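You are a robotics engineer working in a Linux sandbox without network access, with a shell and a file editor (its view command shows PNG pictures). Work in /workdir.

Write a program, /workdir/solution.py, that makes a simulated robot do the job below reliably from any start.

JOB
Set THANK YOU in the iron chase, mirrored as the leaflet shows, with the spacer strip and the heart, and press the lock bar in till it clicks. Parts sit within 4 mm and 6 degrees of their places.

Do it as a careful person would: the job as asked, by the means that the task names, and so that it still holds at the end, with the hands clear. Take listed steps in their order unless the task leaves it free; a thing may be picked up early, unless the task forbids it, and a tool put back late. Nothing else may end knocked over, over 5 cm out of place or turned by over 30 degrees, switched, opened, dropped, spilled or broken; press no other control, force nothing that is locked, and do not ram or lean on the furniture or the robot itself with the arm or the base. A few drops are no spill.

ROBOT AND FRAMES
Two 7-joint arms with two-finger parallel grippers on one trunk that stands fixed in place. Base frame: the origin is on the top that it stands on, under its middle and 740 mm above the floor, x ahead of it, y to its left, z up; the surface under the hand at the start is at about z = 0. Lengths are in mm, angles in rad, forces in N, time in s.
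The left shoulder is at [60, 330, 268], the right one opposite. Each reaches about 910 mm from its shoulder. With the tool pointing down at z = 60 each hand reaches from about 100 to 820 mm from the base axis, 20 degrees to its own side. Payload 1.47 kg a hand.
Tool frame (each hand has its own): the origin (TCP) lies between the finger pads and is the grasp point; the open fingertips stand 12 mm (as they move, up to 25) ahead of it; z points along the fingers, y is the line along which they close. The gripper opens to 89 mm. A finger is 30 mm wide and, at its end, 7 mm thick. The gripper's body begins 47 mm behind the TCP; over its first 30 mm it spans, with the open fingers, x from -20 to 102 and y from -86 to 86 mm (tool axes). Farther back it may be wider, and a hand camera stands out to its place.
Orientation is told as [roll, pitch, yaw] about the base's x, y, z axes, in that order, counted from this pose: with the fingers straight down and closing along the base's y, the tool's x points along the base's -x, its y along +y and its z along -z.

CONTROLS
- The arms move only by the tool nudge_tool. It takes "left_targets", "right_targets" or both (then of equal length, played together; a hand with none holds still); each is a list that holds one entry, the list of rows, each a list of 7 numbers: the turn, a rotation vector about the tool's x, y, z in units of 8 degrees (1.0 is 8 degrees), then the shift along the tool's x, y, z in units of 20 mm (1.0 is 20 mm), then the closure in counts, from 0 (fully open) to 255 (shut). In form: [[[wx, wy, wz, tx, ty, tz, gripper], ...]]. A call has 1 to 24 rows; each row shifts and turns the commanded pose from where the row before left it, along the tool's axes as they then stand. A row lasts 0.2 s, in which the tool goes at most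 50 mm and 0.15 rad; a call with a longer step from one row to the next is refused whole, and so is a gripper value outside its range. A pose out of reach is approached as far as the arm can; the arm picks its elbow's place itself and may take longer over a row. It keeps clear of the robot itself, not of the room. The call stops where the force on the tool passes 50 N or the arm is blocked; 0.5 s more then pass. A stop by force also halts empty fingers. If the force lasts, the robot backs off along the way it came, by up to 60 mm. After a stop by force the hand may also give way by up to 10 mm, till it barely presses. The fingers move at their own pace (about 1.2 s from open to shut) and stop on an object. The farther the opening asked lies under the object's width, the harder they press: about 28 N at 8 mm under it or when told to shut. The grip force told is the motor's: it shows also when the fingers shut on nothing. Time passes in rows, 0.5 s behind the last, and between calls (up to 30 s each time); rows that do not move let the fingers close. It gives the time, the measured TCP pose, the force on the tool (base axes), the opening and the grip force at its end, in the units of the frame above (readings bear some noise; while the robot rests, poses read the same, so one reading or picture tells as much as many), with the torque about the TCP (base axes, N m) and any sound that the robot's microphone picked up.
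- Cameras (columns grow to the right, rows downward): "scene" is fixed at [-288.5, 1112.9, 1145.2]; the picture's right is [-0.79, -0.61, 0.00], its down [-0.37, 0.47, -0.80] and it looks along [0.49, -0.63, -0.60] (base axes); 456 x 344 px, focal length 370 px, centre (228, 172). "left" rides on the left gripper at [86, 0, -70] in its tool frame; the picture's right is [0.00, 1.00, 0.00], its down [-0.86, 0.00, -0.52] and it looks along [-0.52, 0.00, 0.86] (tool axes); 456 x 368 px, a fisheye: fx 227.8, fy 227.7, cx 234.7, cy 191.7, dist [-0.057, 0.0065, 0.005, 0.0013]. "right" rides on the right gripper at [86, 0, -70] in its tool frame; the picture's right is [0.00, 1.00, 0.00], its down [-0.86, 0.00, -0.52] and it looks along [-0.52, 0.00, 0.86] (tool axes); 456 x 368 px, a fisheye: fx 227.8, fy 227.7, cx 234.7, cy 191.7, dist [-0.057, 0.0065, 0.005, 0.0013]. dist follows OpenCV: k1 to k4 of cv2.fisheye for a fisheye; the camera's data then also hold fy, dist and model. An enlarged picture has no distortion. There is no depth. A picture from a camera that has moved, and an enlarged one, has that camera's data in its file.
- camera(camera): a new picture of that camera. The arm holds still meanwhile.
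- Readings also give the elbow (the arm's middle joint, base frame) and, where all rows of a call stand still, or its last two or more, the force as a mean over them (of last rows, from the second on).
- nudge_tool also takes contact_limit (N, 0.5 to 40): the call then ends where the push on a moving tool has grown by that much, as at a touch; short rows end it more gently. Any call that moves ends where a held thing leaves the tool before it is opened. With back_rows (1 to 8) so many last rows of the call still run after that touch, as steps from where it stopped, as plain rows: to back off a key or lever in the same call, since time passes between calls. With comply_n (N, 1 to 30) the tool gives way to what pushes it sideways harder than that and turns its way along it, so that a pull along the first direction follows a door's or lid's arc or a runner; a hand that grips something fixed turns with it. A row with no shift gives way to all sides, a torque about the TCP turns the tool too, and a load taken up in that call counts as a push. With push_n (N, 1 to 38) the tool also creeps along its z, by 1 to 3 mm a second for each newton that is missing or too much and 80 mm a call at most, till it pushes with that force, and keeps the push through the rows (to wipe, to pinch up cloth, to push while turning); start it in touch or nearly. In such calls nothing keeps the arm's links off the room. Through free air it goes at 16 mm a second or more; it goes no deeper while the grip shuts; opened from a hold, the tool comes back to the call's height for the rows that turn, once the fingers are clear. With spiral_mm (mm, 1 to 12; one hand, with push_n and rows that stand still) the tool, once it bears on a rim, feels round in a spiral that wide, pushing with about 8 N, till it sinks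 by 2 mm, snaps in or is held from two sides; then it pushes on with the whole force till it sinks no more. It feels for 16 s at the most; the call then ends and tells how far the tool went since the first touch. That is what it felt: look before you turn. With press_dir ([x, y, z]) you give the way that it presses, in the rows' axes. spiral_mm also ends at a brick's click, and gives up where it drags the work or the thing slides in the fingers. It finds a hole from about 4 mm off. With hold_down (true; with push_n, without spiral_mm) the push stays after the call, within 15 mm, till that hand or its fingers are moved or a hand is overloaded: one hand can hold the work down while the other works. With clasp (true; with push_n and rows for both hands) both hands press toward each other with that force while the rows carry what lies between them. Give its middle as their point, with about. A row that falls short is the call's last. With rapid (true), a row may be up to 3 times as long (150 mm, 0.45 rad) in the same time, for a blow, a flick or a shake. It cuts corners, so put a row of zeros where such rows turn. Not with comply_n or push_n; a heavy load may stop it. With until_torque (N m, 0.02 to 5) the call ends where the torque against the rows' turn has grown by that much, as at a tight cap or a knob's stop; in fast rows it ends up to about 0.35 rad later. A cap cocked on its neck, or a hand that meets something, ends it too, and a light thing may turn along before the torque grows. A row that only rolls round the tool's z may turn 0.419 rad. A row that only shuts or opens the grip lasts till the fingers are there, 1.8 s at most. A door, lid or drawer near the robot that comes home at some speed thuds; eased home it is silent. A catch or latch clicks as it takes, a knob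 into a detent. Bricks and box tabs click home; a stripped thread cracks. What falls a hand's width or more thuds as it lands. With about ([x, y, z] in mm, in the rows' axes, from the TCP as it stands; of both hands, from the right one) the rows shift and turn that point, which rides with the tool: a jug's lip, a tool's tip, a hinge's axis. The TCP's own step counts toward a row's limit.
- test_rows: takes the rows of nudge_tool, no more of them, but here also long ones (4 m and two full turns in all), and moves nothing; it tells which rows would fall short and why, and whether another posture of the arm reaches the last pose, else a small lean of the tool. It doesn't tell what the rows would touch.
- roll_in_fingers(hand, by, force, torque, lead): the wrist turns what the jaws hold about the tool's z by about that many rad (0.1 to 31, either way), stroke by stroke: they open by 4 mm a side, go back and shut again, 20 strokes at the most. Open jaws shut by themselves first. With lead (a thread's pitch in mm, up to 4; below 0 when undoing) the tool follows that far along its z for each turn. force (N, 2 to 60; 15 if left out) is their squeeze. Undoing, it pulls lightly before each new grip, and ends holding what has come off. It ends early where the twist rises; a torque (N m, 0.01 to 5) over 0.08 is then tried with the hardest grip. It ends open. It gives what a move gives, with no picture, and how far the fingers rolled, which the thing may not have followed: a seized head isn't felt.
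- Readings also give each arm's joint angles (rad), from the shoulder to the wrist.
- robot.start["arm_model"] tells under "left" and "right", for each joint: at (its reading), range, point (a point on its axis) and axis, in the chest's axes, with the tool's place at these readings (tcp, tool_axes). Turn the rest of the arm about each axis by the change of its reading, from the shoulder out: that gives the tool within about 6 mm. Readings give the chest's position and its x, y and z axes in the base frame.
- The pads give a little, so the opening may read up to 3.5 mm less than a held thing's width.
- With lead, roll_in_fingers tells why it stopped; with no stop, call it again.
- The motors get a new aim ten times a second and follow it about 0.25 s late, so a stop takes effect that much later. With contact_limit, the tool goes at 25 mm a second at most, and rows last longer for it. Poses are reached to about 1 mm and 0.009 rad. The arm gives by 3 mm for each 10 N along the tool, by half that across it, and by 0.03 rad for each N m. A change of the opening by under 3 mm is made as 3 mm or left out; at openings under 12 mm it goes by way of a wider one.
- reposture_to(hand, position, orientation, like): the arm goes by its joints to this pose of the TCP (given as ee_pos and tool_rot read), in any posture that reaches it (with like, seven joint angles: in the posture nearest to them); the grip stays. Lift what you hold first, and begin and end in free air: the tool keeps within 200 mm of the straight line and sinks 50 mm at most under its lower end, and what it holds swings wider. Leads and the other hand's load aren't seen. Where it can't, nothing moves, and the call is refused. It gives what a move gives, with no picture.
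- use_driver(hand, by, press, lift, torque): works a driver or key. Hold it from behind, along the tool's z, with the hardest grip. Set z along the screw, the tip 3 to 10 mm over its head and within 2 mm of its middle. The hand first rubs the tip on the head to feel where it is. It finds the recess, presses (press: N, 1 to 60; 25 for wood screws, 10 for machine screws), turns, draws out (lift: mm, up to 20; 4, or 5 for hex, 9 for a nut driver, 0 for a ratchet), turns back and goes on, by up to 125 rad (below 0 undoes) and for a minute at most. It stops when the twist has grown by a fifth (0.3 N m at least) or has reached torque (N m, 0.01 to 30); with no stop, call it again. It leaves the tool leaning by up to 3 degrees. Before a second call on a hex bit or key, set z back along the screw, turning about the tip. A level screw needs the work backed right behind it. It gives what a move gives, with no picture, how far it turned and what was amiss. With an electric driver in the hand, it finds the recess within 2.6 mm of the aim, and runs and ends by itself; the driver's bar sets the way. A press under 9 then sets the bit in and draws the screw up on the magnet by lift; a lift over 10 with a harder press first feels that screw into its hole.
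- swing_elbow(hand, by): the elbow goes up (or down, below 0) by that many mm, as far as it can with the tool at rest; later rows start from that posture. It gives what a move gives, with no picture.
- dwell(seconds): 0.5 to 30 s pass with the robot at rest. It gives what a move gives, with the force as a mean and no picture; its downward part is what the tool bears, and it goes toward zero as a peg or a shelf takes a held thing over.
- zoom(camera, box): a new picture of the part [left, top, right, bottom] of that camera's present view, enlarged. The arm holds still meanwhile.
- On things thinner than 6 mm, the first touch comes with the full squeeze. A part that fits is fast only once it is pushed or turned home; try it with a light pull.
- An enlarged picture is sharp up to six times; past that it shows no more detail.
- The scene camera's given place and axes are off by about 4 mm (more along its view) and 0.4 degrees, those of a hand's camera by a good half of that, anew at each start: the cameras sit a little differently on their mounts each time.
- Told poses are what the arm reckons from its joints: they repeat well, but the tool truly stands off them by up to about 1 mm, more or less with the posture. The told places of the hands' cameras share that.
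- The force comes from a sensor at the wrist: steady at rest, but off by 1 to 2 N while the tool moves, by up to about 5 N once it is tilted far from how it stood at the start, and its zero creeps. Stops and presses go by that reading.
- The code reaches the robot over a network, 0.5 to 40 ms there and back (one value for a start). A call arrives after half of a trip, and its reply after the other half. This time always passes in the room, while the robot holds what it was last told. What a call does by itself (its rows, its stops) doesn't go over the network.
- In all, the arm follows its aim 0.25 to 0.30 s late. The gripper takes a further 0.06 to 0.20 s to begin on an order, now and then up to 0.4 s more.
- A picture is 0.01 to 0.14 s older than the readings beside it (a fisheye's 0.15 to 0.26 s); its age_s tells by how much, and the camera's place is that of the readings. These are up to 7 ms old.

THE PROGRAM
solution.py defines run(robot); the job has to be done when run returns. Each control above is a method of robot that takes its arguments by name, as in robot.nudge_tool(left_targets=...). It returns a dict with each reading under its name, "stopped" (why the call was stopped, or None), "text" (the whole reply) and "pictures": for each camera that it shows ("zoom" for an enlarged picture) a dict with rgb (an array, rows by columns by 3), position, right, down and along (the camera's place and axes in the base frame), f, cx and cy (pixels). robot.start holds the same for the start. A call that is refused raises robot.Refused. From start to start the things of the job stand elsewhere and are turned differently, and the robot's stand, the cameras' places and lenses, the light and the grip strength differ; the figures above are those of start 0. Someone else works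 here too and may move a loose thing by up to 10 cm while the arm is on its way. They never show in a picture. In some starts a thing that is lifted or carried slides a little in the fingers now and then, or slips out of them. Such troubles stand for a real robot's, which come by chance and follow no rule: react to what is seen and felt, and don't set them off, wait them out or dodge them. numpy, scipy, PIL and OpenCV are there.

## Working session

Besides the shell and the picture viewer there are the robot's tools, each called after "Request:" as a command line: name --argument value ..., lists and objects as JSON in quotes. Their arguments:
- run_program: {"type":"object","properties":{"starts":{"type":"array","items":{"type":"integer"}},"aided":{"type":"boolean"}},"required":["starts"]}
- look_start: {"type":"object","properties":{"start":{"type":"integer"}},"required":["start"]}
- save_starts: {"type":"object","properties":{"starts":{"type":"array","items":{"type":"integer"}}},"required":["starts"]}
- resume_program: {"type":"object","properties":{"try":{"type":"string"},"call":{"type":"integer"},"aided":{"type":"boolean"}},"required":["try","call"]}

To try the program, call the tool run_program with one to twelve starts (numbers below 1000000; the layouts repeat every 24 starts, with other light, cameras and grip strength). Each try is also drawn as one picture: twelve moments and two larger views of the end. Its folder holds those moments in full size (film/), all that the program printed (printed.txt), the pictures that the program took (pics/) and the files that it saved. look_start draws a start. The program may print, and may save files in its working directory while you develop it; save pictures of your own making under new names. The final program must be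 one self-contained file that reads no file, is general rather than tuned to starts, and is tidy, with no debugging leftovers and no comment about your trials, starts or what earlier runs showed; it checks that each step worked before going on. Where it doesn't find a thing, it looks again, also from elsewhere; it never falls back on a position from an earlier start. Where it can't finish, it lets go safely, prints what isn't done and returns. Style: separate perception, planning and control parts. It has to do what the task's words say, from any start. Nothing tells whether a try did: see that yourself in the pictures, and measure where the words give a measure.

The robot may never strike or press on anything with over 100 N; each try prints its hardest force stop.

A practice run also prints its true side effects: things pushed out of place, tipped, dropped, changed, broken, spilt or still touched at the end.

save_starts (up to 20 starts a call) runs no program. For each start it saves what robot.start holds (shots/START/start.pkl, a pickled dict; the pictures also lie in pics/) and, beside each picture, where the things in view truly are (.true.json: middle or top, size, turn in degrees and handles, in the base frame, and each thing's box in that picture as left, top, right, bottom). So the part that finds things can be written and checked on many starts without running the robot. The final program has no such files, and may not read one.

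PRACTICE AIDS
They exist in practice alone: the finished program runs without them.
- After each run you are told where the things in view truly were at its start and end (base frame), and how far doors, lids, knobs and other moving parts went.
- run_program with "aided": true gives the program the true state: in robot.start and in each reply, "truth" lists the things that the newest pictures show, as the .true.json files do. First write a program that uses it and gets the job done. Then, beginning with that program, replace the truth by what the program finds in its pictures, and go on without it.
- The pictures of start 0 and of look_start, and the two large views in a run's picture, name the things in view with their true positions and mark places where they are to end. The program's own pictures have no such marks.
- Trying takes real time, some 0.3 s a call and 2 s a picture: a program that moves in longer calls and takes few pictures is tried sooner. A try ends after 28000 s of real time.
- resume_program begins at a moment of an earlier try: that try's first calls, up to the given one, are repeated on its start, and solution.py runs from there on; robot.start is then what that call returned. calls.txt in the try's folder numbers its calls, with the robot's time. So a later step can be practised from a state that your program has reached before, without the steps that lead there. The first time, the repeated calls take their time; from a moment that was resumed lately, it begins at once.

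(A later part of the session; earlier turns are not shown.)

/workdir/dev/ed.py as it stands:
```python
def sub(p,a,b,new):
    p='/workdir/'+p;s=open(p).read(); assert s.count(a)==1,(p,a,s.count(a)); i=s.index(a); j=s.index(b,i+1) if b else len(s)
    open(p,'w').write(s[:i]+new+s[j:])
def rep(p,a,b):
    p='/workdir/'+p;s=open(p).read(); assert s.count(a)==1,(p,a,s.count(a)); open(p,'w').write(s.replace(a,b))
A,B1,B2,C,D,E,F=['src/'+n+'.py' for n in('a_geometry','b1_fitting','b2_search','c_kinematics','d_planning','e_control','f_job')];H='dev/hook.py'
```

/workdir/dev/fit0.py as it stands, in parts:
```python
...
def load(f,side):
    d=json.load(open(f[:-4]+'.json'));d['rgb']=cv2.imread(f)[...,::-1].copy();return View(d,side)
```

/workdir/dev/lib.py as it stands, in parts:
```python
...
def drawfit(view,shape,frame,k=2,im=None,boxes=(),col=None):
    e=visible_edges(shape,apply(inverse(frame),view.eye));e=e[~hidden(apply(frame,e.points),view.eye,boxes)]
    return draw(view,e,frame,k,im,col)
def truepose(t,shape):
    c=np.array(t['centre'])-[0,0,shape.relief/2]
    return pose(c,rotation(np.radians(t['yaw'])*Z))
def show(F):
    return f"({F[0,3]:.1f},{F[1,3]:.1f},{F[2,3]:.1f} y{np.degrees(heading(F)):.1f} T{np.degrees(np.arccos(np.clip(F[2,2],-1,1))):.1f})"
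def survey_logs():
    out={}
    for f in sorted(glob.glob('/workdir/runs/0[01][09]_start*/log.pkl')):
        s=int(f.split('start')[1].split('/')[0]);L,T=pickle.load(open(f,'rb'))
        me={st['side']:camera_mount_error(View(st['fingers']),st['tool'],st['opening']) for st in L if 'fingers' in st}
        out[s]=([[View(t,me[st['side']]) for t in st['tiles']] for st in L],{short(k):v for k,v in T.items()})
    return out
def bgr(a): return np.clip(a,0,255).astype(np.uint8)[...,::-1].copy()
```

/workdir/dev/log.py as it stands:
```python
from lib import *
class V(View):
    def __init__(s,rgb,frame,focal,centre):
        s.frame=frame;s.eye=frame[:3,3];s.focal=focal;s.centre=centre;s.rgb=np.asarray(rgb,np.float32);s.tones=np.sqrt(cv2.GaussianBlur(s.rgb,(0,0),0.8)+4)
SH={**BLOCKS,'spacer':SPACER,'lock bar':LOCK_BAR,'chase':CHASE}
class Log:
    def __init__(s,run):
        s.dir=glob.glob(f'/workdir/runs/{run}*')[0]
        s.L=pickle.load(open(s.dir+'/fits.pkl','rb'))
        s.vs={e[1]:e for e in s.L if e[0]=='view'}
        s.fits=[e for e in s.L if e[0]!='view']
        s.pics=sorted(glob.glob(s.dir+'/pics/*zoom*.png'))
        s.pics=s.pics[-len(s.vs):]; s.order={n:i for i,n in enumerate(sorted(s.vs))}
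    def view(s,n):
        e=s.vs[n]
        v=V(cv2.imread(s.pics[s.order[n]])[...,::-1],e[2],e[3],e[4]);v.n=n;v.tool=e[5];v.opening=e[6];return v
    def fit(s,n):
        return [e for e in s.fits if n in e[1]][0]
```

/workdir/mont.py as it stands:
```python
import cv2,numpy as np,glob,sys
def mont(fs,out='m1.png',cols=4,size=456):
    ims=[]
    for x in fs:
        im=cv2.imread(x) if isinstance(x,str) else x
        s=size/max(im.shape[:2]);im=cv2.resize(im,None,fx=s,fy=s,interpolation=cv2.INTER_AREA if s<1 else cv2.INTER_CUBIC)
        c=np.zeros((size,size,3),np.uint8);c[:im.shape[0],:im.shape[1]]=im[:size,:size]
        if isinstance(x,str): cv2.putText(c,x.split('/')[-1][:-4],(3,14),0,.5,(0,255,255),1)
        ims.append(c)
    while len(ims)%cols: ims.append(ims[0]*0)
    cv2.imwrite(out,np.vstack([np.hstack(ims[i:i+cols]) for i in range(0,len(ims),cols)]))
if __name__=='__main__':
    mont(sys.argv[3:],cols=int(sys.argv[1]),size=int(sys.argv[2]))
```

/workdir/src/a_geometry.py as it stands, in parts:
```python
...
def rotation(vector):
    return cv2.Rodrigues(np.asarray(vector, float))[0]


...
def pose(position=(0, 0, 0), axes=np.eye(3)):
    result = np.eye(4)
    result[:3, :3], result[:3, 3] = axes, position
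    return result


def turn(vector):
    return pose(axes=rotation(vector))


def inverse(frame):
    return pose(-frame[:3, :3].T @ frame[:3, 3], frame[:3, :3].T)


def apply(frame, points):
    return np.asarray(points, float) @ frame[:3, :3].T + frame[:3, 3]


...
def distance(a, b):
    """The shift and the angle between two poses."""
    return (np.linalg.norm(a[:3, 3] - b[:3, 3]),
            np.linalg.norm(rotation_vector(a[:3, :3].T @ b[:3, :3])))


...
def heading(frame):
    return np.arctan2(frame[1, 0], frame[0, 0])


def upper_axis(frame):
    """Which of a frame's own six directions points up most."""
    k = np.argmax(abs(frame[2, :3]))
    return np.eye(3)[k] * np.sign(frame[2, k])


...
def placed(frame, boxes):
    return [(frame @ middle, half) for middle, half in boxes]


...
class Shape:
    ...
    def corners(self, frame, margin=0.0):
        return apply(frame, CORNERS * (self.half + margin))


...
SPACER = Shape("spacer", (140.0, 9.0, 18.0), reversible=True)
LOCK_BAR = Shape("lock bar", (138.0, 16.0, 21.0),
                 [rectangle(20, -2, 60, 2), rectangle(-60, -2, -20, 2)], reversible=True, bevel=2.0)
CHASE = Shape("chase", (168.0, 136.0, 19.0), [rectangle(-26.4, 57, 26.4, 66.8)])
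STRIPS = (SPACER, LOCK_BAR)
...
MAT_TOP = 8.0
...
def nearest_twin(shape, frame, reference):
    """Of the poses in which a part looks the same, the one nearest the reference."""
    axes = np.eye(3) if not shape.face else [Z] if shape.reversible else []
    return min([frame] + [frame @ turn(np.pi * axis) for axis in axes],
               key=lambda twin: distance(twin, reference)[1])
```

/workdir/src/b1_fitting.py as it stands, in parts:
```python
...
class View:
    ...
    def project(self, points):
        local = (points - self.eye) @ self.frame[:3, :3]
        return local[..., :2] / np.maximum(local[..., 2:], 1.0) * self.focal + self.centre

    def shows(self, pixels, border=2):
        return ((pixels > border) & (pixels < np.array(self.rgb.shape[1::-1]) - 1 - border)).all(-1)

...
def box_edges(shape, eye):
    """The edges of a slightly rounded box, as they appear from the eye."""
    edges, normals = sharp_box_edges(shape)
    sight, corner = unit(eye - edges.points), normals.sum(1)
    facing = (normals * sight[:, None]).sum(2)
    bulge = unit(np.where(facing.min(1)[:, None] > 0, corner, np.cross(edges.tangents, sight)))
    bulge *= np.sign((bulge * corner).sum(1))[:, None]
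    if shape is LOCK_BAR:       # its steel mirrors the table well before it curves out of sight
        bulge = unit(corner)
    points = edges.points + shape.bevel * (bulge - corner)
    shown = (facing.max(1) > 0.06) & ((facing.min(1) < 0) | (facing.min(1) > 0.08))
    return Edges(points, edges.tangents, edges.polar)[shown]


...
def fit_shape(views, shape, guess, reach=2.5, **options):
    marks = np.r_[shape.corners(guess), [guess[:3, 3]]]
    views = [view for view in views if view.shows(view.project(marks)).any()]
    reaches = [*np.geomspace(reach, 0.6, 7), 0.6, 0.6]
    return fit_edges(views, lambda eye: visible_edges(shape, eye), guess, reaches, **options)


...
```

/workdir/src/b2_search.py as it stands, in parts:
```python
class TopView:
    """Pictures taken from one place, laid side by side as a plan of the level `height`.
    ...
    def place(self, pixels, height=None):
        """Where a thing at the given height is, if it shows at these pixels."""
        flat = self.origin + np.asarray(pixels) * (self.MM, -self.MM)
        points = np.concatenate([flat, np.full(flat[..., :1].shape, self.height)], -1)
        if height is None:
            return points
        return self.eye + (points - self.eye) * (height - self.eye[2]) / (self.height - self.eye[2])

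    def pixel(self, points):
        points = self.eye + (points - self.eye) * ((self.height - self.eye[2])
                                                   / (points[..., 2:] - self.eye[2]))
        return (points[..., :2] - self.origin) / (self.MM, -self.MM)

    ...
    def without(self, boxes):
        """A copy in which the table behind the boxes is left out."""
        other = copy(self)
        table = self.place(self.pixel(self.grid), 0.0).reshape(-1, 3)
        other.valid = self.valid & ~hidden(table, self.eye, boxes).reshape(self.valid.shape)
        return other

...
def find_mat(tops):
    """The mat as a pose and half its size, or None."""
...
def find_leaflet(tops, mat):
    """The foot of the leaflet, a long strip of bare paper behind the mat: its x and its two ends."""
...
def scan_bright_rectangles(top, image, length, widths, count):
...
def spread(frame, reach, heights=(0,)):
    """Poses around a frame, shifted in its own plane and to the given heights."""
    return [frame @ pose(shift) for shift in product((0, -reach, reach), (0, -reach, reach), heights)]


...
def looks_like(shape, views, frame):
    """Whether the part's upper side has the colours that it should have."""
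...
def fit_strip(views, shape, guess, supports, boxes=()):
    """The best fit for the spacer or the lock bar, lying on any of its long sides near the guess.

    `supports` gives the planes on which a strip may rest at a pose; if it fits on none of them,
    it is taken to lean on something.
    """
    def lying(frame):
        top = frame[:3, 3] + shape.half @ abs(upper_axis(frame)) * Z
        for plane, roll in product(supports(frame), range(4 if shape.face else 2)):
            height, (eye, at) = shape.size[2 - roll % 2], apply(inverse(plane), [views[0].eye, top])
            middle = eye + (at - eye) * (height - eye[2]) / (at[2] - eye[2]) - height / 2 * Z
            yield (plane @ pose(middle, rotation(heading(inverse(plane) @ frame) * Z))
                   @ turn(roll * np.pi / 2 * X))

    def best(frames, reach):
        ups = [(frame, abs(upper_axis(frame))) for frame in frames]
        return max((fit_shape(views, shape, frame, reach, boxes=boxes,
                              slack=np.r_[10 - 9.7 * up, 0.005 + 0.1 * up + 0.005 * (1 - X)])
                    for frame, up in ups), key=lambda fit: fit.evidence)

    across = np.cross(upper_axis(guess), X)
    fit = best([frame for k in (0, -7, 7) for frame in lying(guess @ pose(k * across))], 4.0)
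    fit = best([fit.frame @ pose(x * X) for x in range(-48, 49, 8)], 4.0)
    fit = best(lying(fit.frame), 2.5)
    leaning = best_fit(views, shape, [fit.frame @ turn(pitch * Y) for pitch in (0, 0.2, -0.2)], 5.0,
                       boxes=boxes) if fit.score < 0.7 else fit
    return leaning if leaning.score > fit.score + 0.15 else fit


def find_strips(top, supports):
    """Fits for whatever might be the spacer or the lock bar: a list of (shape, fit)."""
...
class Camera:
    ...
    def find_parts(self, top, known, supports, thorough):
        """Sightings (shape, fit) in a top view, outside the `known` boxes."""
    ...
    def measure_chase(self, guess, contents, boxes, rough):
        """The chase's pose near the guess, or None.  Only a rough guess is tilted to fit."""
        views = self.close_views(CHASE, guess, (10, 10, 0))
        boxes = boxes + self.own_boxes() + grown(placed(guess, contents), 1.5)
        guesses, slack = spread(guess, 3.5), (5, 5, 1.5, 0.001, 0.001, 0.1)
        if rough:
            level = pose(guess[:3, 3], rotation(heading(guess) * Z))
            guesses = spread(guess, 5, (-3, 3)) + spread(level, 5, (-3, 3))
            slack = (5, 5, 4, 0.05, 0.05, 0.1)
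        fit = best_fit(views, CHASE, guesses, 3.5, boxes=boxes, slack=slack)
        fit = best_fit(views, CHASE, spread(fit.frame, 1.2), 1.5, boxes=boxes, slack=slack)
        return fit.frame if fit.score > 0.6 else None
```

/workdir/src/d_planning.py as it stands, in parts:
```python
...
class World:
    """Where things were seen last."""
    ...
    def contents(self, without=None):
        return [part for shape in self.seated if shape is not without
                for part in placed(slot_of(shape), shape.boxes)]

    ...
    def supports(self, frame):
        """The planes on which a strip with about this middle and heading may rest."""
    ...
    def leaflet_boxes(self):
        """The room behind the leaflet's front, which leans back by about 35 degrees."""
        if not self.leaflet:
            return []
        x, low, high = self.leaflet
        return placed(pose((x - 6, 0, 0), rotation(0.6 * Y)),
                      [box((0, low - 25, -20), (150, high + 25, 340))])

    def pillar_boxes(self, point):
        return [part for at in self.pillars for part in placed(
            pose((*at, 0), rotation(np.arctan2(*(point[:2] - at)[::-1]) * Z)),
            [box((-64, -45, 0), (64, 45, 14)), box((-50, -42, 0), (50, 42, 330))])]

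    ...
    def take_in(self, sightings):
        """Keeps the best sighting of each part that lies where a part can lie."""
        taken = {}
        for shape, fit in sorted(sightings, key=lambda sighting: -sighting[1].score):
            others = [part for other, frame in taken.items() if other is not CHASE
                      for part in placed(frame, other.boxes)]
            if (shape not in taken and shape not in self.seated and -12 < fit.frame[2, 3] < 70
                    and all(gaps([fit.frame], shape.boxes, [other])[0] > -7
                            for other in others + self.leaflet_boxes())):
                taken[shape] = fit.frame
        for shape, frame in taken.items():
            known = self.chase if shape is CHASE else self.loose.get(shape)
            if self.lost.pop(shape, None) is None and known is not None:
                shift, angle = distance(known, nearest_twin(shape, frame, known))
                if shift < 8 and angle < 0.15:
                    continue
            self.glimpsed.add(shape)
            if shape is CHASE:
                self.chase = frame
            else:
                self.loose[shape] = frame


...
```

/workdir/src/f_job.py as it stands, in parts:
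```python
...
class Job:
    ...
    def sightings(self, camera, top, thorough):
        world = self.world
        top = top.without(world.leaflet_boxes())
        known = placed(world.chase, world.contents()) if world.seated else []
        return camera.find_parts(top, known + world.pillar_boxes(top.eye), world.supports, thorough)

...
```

```bash
cd /workdir/dev && python3 - <<'E'
from ed import *
rep(B2,'''            level = pose(guess[:3, 3], rotation(heading(guess) * Z))
            guesses = spread(guess, 5, (-3, 3)) + spread(level, 5, (-3, 3))
''','''            level = pose((*guess[:2, 3], MAT_TOP + CHASE.half[2]), rotation(heading(guess) * Z))
            guesses = spread(guess, 5, (-3, 3)) + spread(level, 5, (0, -MAT_TOP))
''')
rep(D,'''                shift, angle = distance(known, nearest_twin(shape, frame, known))
                if shift < 8 and angle < 0.15:
                    continue
''','''                change = inverse(known) @ nearest_twin(shape, frame, known)
                if (np.linalg.norm((frame - known)[:2, 3]) < 12
                        and distance(change, np.eye(4))[1] < 0.2):
                    continue
''')
rep(F,'''        known = placed(world.chase, world.contents()) if world.seated else []
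        return camera.find_parts(top, known + world.pillar_boxes(top.eye), world.supports, thorough)''','''        return camera.find_parts(top, world.pillar_boxes(top.eye), world.supports, thorough)''')
E
cat > t4.py <<'E'
import os;os.environ['OMP_NUM_THREADS']='1';os.environ['OPENBLAS_NUM_THREADS']='1'
from lib import *
cv2.setNumThreads(1)
D=survey_logs()
def one(s):
  T=D[s][1];w=World([]);t=time.time()
  tops=[TopView(vs,(10,vs[0].eye[1]-270),(620,vs[0].eye[1]+270)) for vs in D[s][0]]
  w.mat=find_mat(tops);w.leaflet=find_leaflet(tops,w.mat);r=[]
  for top in tops: r+=find_strips(top.without(w.leaflet_boxes()),w.supports)
  o=[]
  for sh,f in r:
    G=truepose(T[sh.name],sh)
    o.append(f"{sh.name[0]}{f.score:.2f}/{f.count} d{np.linalg.norm((f.frame-G)[:2,3]):.0f} T{np.degrees(np.arccos(f.frame[2,2])):.0f}/{T[sh.name]['tilt']}")
  return f'{s} {time.time()-t:.0f}s '+' | '.join(o)
from multiprocessing import Pool
print(*Pool(2).map(one,sorted(D)),sep='\n')
E
python3 t4.py
```

```text
6 4s l0.75/90 d9 T90/90 | s0.96/143 d1 T0/0 | s0.93/74 d4 T90/0
25 3s l0.87/131 d1 T90/90 | l0.87/131 d1 T90/90 | s0.92/61 d2 T0/0
26 3s s0.90/125 d2 T90/90
27 3s l0.73/175 d0 T90/90 | l0.73/175 d0 T90/90 | s0.77/164 d1 T0/0 | s0.77/164 d1 T0/0
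28 3s l0.98/73 d1 T90/90 | s0.92/177 d3 T0/0
29 3s l0.80/275 d1 T0/0 | l0.78/210 d10 T0/0 | s0.95/191 d1 T9/0 | s0.97/191 d1 T10/0 | s0.97/191 d1 T10/0
31 3s s0.86/129 d1 T0/0 | l0.89/120 d1 T90/90 | s0.91/129 d1 T0/0 | s0.57/129 d467 T90/0
32 3s l0.72/140 d3 T90/95 | l0.72/140 d3 T90/95 | s0.84/68 d4 T0/0 | s0.88/74 d7 T90/0
33 3s l0.71/139 d2 T90/90 | s0.86/57 d3 T0/0 | s0.95/93 d2 T0/0 | s0.77/250 d793 T90/0
34 4s l0.68/178 d2 T90/90 | l0.67/178 d2 T90/90 | s0.76/172 d1 T0/0 | s0.41/129 d629 T90/0
35 4s l0.95/85 d2 T90/90 | l0.95/85 d2 T90/90 | s0.77/226 d2 T0/0 | s0.45/129 d535 T90/0
36 4s l0.78/217 d2 T90/90 | s0.95/113 d3 T0/0 | s0.95/113 d1 T0/0 | s0.95/113 d1 T0/0
37 4s l0.62/281 d3 T90/90 | s0.96/122 d2 T0/0 | s0.75/126 d495 T0/0 | s0.63/148 d6 T90/0 | l0.64/233 d8 T90/90
```

```bash
cd /workdir/dev && cat > t9.py <<'E'
from lib import *
D=survey_logs();ims=[]
for s in (26,29,33,37):
  T=D[s][1];w=World([])
  tops=[TopView(vs,(10,vs[0].eye[1]-270),(620,vs[0].eye[1]+270)) for vs in D[s][0]]
  w.mat=find_mat(tops);w.leaflet=find_leaflet(tops,w.mat); print(s,show(w.mat[0]),w.mat[1],w.leaflet)
  for top in tops:
    t=top.without(w.leaflet_boxes());r=find_strips(t,w.supports)
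    bad=[(sh,f) for sh,f in r if np.linalg.norm((f.frame-truepose(T[sh.name],sh))[:2,3])>50 or (s==29 and sh is SPACER)]
    if bad or (s==26 and top.eye[1]>300):
        im=bgr(top.rgb*(0.5+0.5*t.valid[...,None]));im=cv2.resize(im,None,fx=2,fy=2)
        for sh,f in bad:
            for p in top.pixel(sh.corners(f.frame)): cv2.circle(im,tuple((2*p).astype(int).tolist()),3,(0,0,255),-1)
        ims.append(im)
mont(ims,'/workdir/m1.png',3,520)
E
python3 t9.py
```

```text
26 (356.6,149.0,4.0 y0.2 T0.0) [150.72 456.67   4.  ] (np.float64(535.4223697400706), np.float64(126.56869798919632), np.float64(548.056114123096))
29 (359.4,148.9,4.0 y0.0 T0.0) [148.86 458.34   4.  ] (np.float64(539.6696047432789), np.float64(130.7664324237952), np.float64(549.9012812148951))
33 (307.4,199.2,4.0 y0.0 T0.0) [148.81 458.41   4.  ] (np.float64(493.1577842827155), np.float64(220.11286479075022), np.float64(654.106039137884))
37 (299.8,-197.8,4.0 y88.9 T0.0) [458.23 150.68   4.  ] (np.float64(489.1880554376658), np.float64(-140.45069157241383), np.float64(283.76871997769007))
```

View /workdir/m1.png

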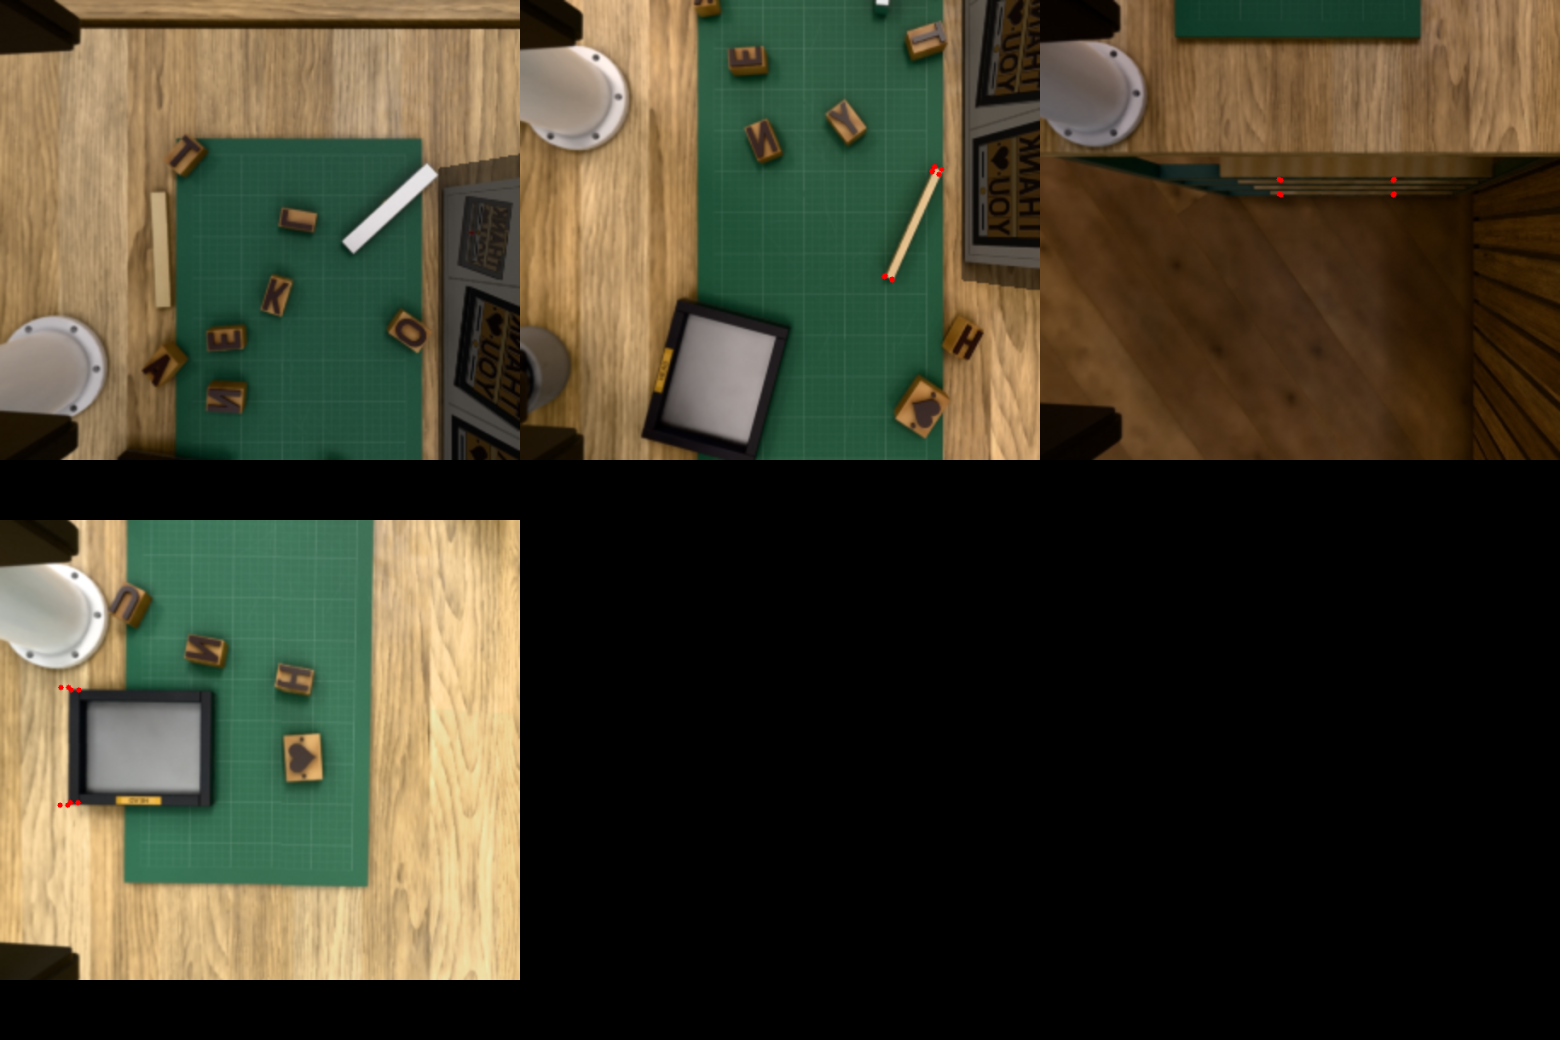

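```bash
cd /workdir/dev && cat > t9.py <<'E'
from lib import *
D=survey_logs();ims=[]
for s,shape in ((26,LOCK_BAR),(29,SPACER)):
  T=D[s][1];w=World([])
  tops=[TopView(vs,(10,vs[0].eye[1]-270),(620,vs[0].eye[1]+270)) for vs in D[s][0]]
  w.mat=find_mat(tops);w.leaflet=find_leaflet(tops,w.mat)
  G=truepose(T[shape.name],shape)@turn(np.radians(T[shape.name]['tilt'])*X)
  for top in tops:
    top=top.without(w.leaflet_boxes())
    for value, at, angle in scan_bright_rectangles(top, top.tones[..., 2], 139, (8, 12, 16, 20), 4):
        flat = pose(top.place(at) - shape.half[1] * Z, rotation(angle * Z)) @ turn(np.pi / 2 * X)
        if np.linalg.norm((flat-G)[:2,3])<60:
            f=fit_strip(top.views,shape,flat,w.supports)
            g=fit_shape(top.views,shape,G,3,slack=(10,10,.3,.005,.01,.1) if shape is SPACER else (10,.3,10,.005,.1,.01))
            print(s,round(value,2),show(flat),looks_like(shape,top.views,flat),f'{f.score:.2f}',f.count,show(f.frame),looks_like(shape,top.views,f.frame),'| true',show(G),f'{g.score:.2f}',show(g.frame),[show(p) for p in w.supports(f.frame)])
            for v in top.views:
                u=v.project(G[:3,3])
                if v.shows(u,-30):
                    im=drawfit(v,shape,g.frame,k=4); x,y=(4*u).astype(int); ims.append(im[max(y-300,0):y+300,max(x-300,0):x+300])
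mont(ims[:6],'/workdir/m1.png',3,520)
E
python3 t9.py
```

```text
26 1.22 (467.9,521.1,18.0 y42.0 T90.0) True 0.57 284 (474.8,513.3,18.5 y42.8 T0.0) False | true (469.0,524.0,16.0 y-137.0 T90.0) 0.88 (470.0,524.4,16.0 y-137.1 T90.0) ['(0.0,0.0,8.0 y0.0 T0.0)']
29 1.12 (471.7,176.9,21.5 y66.0 T90.0) True 0.95 191 (471.3,175.1,25.1 y64.9 T9.1) True | true (472.0,176.0,17.0 y66.0 T0.0) 0.67 (471.7,175.4,17.0 y65.7 T0.0) ['(0.0,0.0,8.0 y0.0 T0.0)']
29 0.61 (487.5,212.4,21.5 y63.0 T90.0) True 0.97 191 (471.0,175.0,27.0 y64.8 T10.1) True | true (472.0,176.0,17.0 y66.0 T0.0) 0.67 (471.7,175.4,17.0 y65.7 T0.0) ['(0.0,0.0,8.0 y0.0 T0.0)']
29 0.56 (458.9,142.6,21.5 y69.0 T90.0) True 0.97 191 (471.0,175.0,27.0 y64.8 T10.0) True | true (472.0,176.0,17.0 y66.0 T0.0) 0.67 (471.7,175.4,17.0 y65.7 T0.0) ['(0.0,0.0,8.0 y0.0 T0.0)']
```

View /workdir/m1.png

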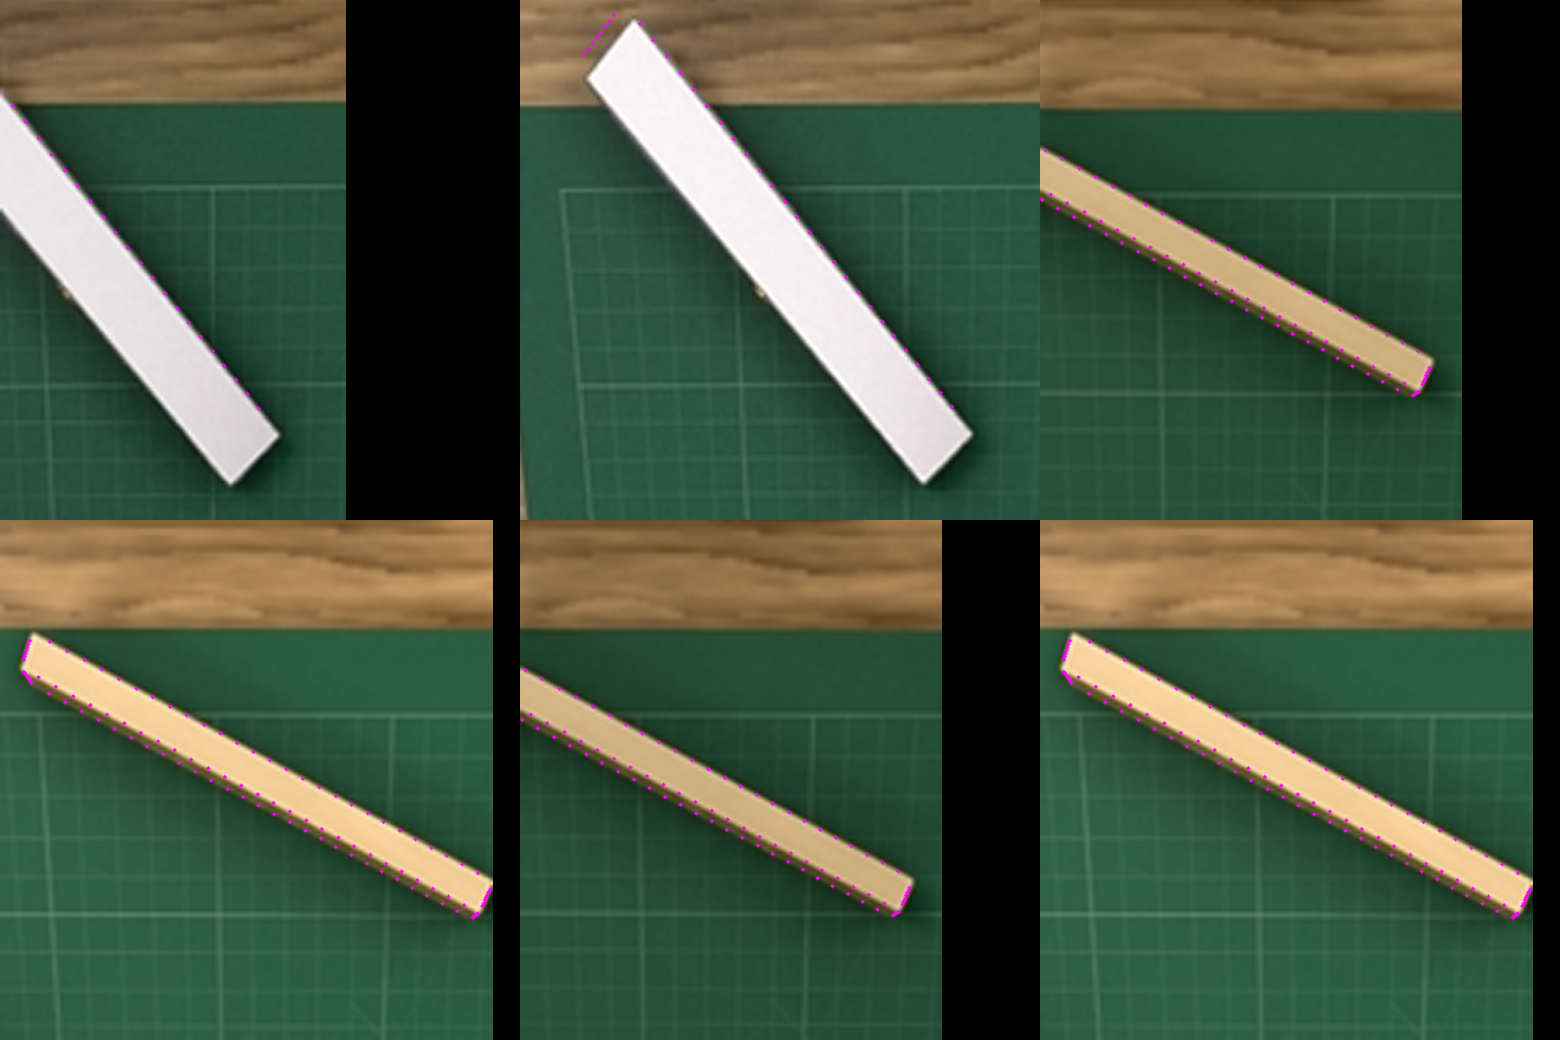

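```bash
cd /workdir/dev && python3 - <<'E'
from ed import *
rep(B1,'''    shown = (facing.max(1) > 0.06) & ((facing.min(1) < 0) | (facing.min(1) > 0.08))
''','''    shown = facing.max(1) > 0.25 if shape in STRIPS else (
        (facing.max(1) > 0.06) & ((facing.min(1) < 0) | (facing.min(1) > 0.08)))
''')
E
python3 t4.py; cat > t9.py <<'E'
from log import *
L=Log('015');M=Log('013')
st=pickle.load(open(L.dir+'/states.pkl','rb'))[0]
w=World([]);w.mat=st['mat'];w.chase=st['chase']
for l in (L,M):
  for e in l.fits:
    if e[2] in('spacer','lock bar'):
        vs=[l.view(k) for k in e[1]];t=time.time()
        f=fit_strip(vs,SH[e[2]],e[5],w.supports,e[6]) if e[0]=='measure' else fit_shape(vs,SH[e[2]],e[3],boxes=e[6],slack=(3,3,3,.03,.03,.03))
        print(e[1][0],e[0],e[2],f'{f.score:.2f}',f.count,show(f.frame),f.frame[:3,2].round(1),looks_like(SH[e[2]],vs,f.frame))
E
python3 t9.py
```

```text
6 3s l0.86/138 d4 T90/90 | l0.86/138 d4 T90/90 | s0.82/115 d1 T0/0 | s0.82/115 d1 T0/0
25 3s l0.71/109 d1 T90/90 | l0.71/109 d1 T90/90 | s0.62/100 d2 T0/0
26 3s l0.97/116 d3 T90/90 | s0.90/125 d2 T90/90
27 3s l0.90/110 d1 T90/90 | l0.90/110 d1 T90/90 | s0.78/98 d1 T0/0 | s0.78/98 d1 T0/0
28 2s l0.91/121 d1 T90/90 | l0.91/121 d1 T90/90 | s0.92/107 d3 T0/0
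29 3s l0.92/258 d1 T0/0 | l0.92/258 d1 T0/0 | s0.89/116 d1 T0/0 | s0.89/116 d1 T0/0 | s0.89/116 d1 T0/0
31 3s s0.86/93 d1 T0/0 | l0.89/120 d1 T90/90 | s0.91/129 d1 T0/0
32 3s l0.87/92 d3 T90/95 | l0.88/91 d3 T90/95 | s0.44/159 d233 T90/0 | s0.54/116 d5 T0/0
33 3s l0.71/139 d2 T90/90 | s0.90/68 d2 T0/0 | s0.95/68 d2 T0/0
34 3s l0.97/112 d2 T90/90 | l0.97/112 d2 T90/90 | s0.94/103 d1 T0/0 | s0.41/129 d629 T90/0
35 3s l0.90/148 d2 T90/90 | l0.90/148 d2 T90/90 | s0.82/139 d3 T0/0 | s0.45/129 d535 T90/0
36 3s l0.85/136 d2 T90/90 | s0.95/113 d3 T0/0 | s0.95/113 d1 T0/0 | s0.95/113 d1 T0/0
37 3s l0.97/147 d1 T90/90 | s0.93/155 d2 T0/0 | s0.75/126 d495 T0/0 | l0.75/172 d8 T90/90
158 measure spacer 0.93 88 (206.4,304.9,16.6 y157.9 T6.1) [-0.1  0.   1. ] True
166 held spacer 0.92 86 (286.0,152.8,51.9 y-89.9 T11.9) [-0.  -0.2  1. ] True
189 measure spacer 0.71 88 (306.3,150.8,20.2 y-89.9 T0.2) [-0. -0.  1.] True
290 measure lock bar 0.93 200 (399.6,415.3,16.2 y89.8 T90.0) [ 1. -0. -0.] True
298 measure lock bar 0.91 202 (398.7,414.5,16.3 y89.7 T90.1) [ 1. -0. -0.] True
302 measure lock bar 0.89 113 (400.0,415.7,16.2 y89.6 T90.0) [-1.  0.  0.] True
310 held lock bar 0.82 73 (370.5,-7.0,194.3 y34.2 T44.8) [ 0.4 -0.6  0.7] False
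315 offered lock bar 0.76 128 (372.2,-8.4,191.2 y34.5 T44.5) [ 0.4 -0.6  0.7] True
326 held lock bar 0.87 142 (374.8,-0.3,63.8 y-0.2 T1.0) [0. 0. 1.] True
335 measure lock bar 0.90 171 (379.0,0.7,18.3 y-0.1 T0.1) [ 0. -0.  1.] True
345 measure lock bar 0.89 167 (376.9,-0.1,18.4 y179.9 T0.1) [-0. -0.  1.] True
396 measure lock bar 0.91 160 (376.6,0.2,18.3 y0.1 T0.2) [-0. -0.  1.] True
401 measure lock bar 0.92 172 (379.3,0.8,18.4 y-0.1 T0.1) [-0.  0.  1.] True
454 measure lock bar 0.86 163 (375.3,0.1,18.3 y0.2 T0.1) [-0. -0.  1.] True
459 measure lock bar 0.90 174 (379.8,0.6,18.4 y-0.1 T0.1) [-0.  0.  1.] True
514 measure lock bar 0.87 160 (376.3,0.6,18.4 y0.3 T0.1) [-0. -0.  1.] True
524 measure lock bar 0.74 82 (392.5,-8.2,16.0 y0.1 T90.0) [ 0. -1.  0.] False
574 measure lock bar 0.89 160 (376.5,0.6,18.3 y0.2 T0.3) [-0. -0.  1.] True
579 measure lock bar 0.91 172 (379.3,0.6,18.4 y-0.1 T0.0) [-0.  0.  1.] True
145 measure spacer 0.90 86 (208.5,303.9,17.1 y157.9 T6.6) [-0.1  0.   1. ] True
158 measure spacer 0.91 88 (206.6,305.0,16.6 y157.9 T6.1) [-0.1  0.   1. ] True
166 held spacer 0.96 68 (285.2,153.1,52.8 y-90.1 T13.4) [-0.  -0.2  1. ] True
177 held spacer 0.94 75 (287.8,152.4,56.7 y-89.3 T0.3) [-0. -0.  1.] True
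195 measure spacer 0.87 50 (311.7,162.8,20.1 y-89.8 T0.2) [-0. -0.  1.] False
```

```bash
cd /workdir/dev && python3 - <<'E'
from ed import *
sub(B2,'    def lying(frame):','    leaning = ','''    def lying(frame, sideways):
        top = frame[:3, 3] + shape.half @ abs(upper_axis(frame)) * Z
        for plane, roll in product(supports(frame), range(4 if shape.face else 2)):
            height, (eye, at) = shape.size[2 - roll % 2], apply(inverse(plane), [views[0].eye, top])
            middle = eye + (at - eye) * (height - eye[2]) / (at[2] - eye[2]) - height / 2 * Z
            for y in (0, -sideways, sideways):
                yield (plane @ pose(middle, rotation(heading(inverse(plane) @ frame) * Z))
                       @ pose(y * Y, rotation(roll * np.pi / 2 * X)))

    def best(frames, reach):
        ups = [(frame, abs(upper_axis(frame))) for frame in frames]
        fits = [fit_shape(views, shape, frame, reach, boxes=boxes,
                          slack=np.r_[10 - 9.7 * up, 0.005 + 0.1 * up + 0.005 * (1 - X)])
                for frame, up in ups]
        return max(fits, key=lambda fit: fit.evidence + 20 * looks_like(shape, views, fit.frame))

    fit = best(lying(guess, 7.0), 4.0)
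    fit = best([fit.frame @ pose(x * X) for x in range(-48, 49, 6)], 4.0)
    fit = best(lying(fit.frame, 2.5), 2.5)
''')
E
python3 t4.py; python3 t9.py | grep measure
```

```text
6 3s l0.86/138 d4 T90/90 | l0.86/138 d4 T90/90 | s0.31/113 d566 T0/0 | s0.49/113 d364 T90/0 | s0.82/114 d1 T0/0 | s0.82/114 d1 T0/0 | s0.49/113 d357 T90/0
25 3s l0.71/109 d1 T90/90 | l0.71/109 d1 T90/90 | s0.62/106 d3 T90/0 | s0.35/129 d589 T0/0
26 2s l0.97/116 d3 T90/90 | s0.90/125 d2 T90/90 | s0.41/129 d128 T90/90
27 3s l0.90/110 d1 T90/90 | l0.90/110 d1 T90/90 | s0.78/98 d1 T0/0 | s0.79/98 d1 T0/0 | s0.37/129 d406 T0/0 | s0.38/113 d496 T90/0 | s0.37/129 d482 T0/0
28 3s l0.91/121 d1 T90/90 | l0.91/121 d1 T90/90 | s0.38/129 d386 T0/0 | s0.92/107 d3 T0/0
29 3s l0.92/258 d1 T0/0 | l0.92/258 d1 T0/0 | s0.89/116 d1 T0/0 | s0.89/116 d1 T0/0 | s0.89/116 d1 T0/0
31 3s s0.86/93 d1 T0/0 | l0.89/120 d1 T90/90 | s0.91/129 d1 T0/0 | l0.58/116 d46 T90/90 | s0.32/129 d803 T90/0 | s0.62/72 d519 T90/0
32 4s l0.87/92 d3 T90/95 | l0.88/91 d3 T90/95 | s0.56/124 d7 T90/0 | s0.42/113 d260 T90/0 | s0.57/124 d7 T90/0 | s0.38/113 d566 T90/0 | l0.41/90 d587 T90/95
33 3s l0.71/139 d2 T90/90 | s0.90/68 d2 T0/0 | s0.38/129 d290 T90/0 | s0.95/68 d2 T0/0 | s0.37/129 d289 T90/0 | s0.78/152 d793 T90/0 | s0.33/129 d697 T90/0
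34 3s l0.97/112 d2 T90/90 | l0.97/112 d2 T90/90 | s0.36/129 d400 T0/0 | s0.94/103 d1 T0/0 | s0.38/129 d544 T90/0 | s0.32/129 d611 T90/0
35 4s l0.90/148 d2 T90/90 | l0.90/148 d2 T90/90 | s0.82/139 d3 T0/0 | s0.29/129 d544 T0/0
36 3s l0.85/136 d2 T90/90 | s0.95/113 d3 T0/0 | s0.95/113 d1 T0/0 | s0.95/113 d1 T0/0 | l0.49/142 d189 T180/90 | s0.31/129 d720 T0/0 | s0.39/113 d785 T90/0
37 3s l0.97/147 d1 T90/90 | s0.93/155 d2 T0/0 | s0.38/129 d468 T0/0 | s0.34/129 d330 T90/0 | s0.75/126 d495 T0/0 | s0.72/104 d1 T0/0 | l0.75/172 d8 T90/90
158 measure spacer 0.93 88 (206.4,304.9,16.6 y157.9 T6.1) [-0.1  0.   1. ] True
189 measure spacer 0.71 88 (306.3,150.8,20.2 y-89.9 T0.2) [-0. -0.  1.] True
290 measure lock bar 0.93 200 (399.6,415.3,16.2 y89.8 T90.0) [ 1. -0. -0.] True
298 measure lock bar 0.91 202 (398.7,414.5,16.3 y89.7 T90.1) [ 1. -0. -0.] True
302 measure lock bar 0.89 113 (400.0,415.7,16.2 y89.6 T90.0) [ 1. -0. -0.] True
335 measure lock bar 0.90 171 (379.0,0.7,18.3 y-0.1 T0.1) [ 0. -0.  1.] True
345 measure lock bar 0.89 167 (376.9,-0.1,18.4 y179.9 T0.1) [-0. -0.  1.] True
396 measure lock bar 0.91 160 (376.6,0.2,18.3 y0.1 T0.2) [-0. -0.  1.] True
401 measure lock bar 0.92 172 (379.3,0.8,18.4 y-0.1 T0.1) [-0.  0.  1.] True
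454 measure lock bar 0.87 163 (375.3,0.1,18.3 y0.2 T0.1) [-0. -0.  1.] True
459 measure lock bar 0.90 174 (379.8,0.6,18.4 y-0.1 T0.1) [-0.  0.  1.] True
514 measure lock bar 0.87 160 (376.3,0.6,18.4 y0.3 T0.1) [-0. -0.  1.] True
524 measure lock bar 0.87 165 (376.7,-0.1,18.4 y0.1 T0.2) [0. 0. 1.] True
574 measure lock bar 0.89 160 (376.5,0.6,18.3 y0.2 T0.3) [-0. -0.  1.] True
579 measure lock bar 0.91 172 (379.3,0.6,18.4 y-0.1 T0.0) [-0.  0.  1.] True
145 measure spacer 0.97 88 (206.7,304.7,16.6 y157.9 T6.0) [-0.1  0.   1. ] True
158 measure spacer 0.91 88 (206.6,305.0,16.6 y157.9 T6.1) [-0.1  0.   1. ] True
195 measure spacer 0.98 72 (300.7,148.2,15.7 y-90.1 T90.1) [-1.  0. -0.] True
```

```bash
cd /workdir/dev && cat > t10.py <<'E'
from lib import *
D=survey_logs();ims=[]
for s,shape in ((25,SPACER),(32,SPACER)):
  T=D[s][1];w=World([])
  tops=[TopView(vs,(10,vs[0].eye[1]-270),(620,vs[0].eye[1]+270)) for vs in D[s][0]]
  w.mat=find_mat(tops);w.leaflet=find_leaflet(tops,w.mat)
  G=truepose(T[shape.name],shape)@turn(np.radians(T[shape.name]['tilt'])*X)
  for top in tops:
            g=fit_shape(top.views,shape,G,3,slack=(10,10,.3,.005,.01,.1))
            print(s,show(G),f'{g.score:.2f}',g.count,show(g.frame),top.eye)
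            for v in top.views:
                u=v.project(G[:3,3])
                if v.shows(u,-30):
                    im=drawfit(v,shape,g.frame,k=4); x,y=(4*u).astype(int); ims.append(im[max(y-300,0):y+300,max(x-300,0):x+300])
mont(ims[:6],'/workdir/m1.png',3,520)
E
python3 t10.py
```

```text
25 (381.0,225.0,17.0 y104.0 T0.0) 0.68 93 (381.5,223.8,17.0 y103.4 T0.0) [401.23 490.43 470.38]
25 (381.0,225.0,17.0 y104.0 T0.0) 0.62 100 (380.9,224.4,17.0 y103.5 T0.1) [401.33 160.83 469.47]
25 (381.0,225.0,17.0 y104.0 T0.0) 0.00 0 (381.0,225.0,17.0 y104.0 T0.0) [ 402.1  -493.49  470.59]
25 (381.0,225.0,17.0 y104.0 T0.0) 0.82 75 (379.8,225.2,17.0 y103.8 T0.0) [ 401.4  -164.6   470.49]
32 (400.0,198.0,17.0 y49.0 T0.0) 0.71 129 (402.2,197.1,17.0 y49.1 T0.0) [399.95 495.77 473.96]
32 (400.0,198.0,17.0 y49.0 T0.0) 0.53 116 (398.3,194.8,17.0 y48.7 T0.0) [398.84 164.88 474.26]
32 (400.0,198.0,17.0 y49.0 T0.0) 0.00 0 (400.0,198.0,17.0 y49.0 T0.0) [ 399.89 -496.62  472.95]
32 (400.0,198.0,17.0 y49.0 T0.0) 0.80 106 (399.5,199.1,17.0 y48.7 T0.0) [ 399.   -166.61  473.05]
```

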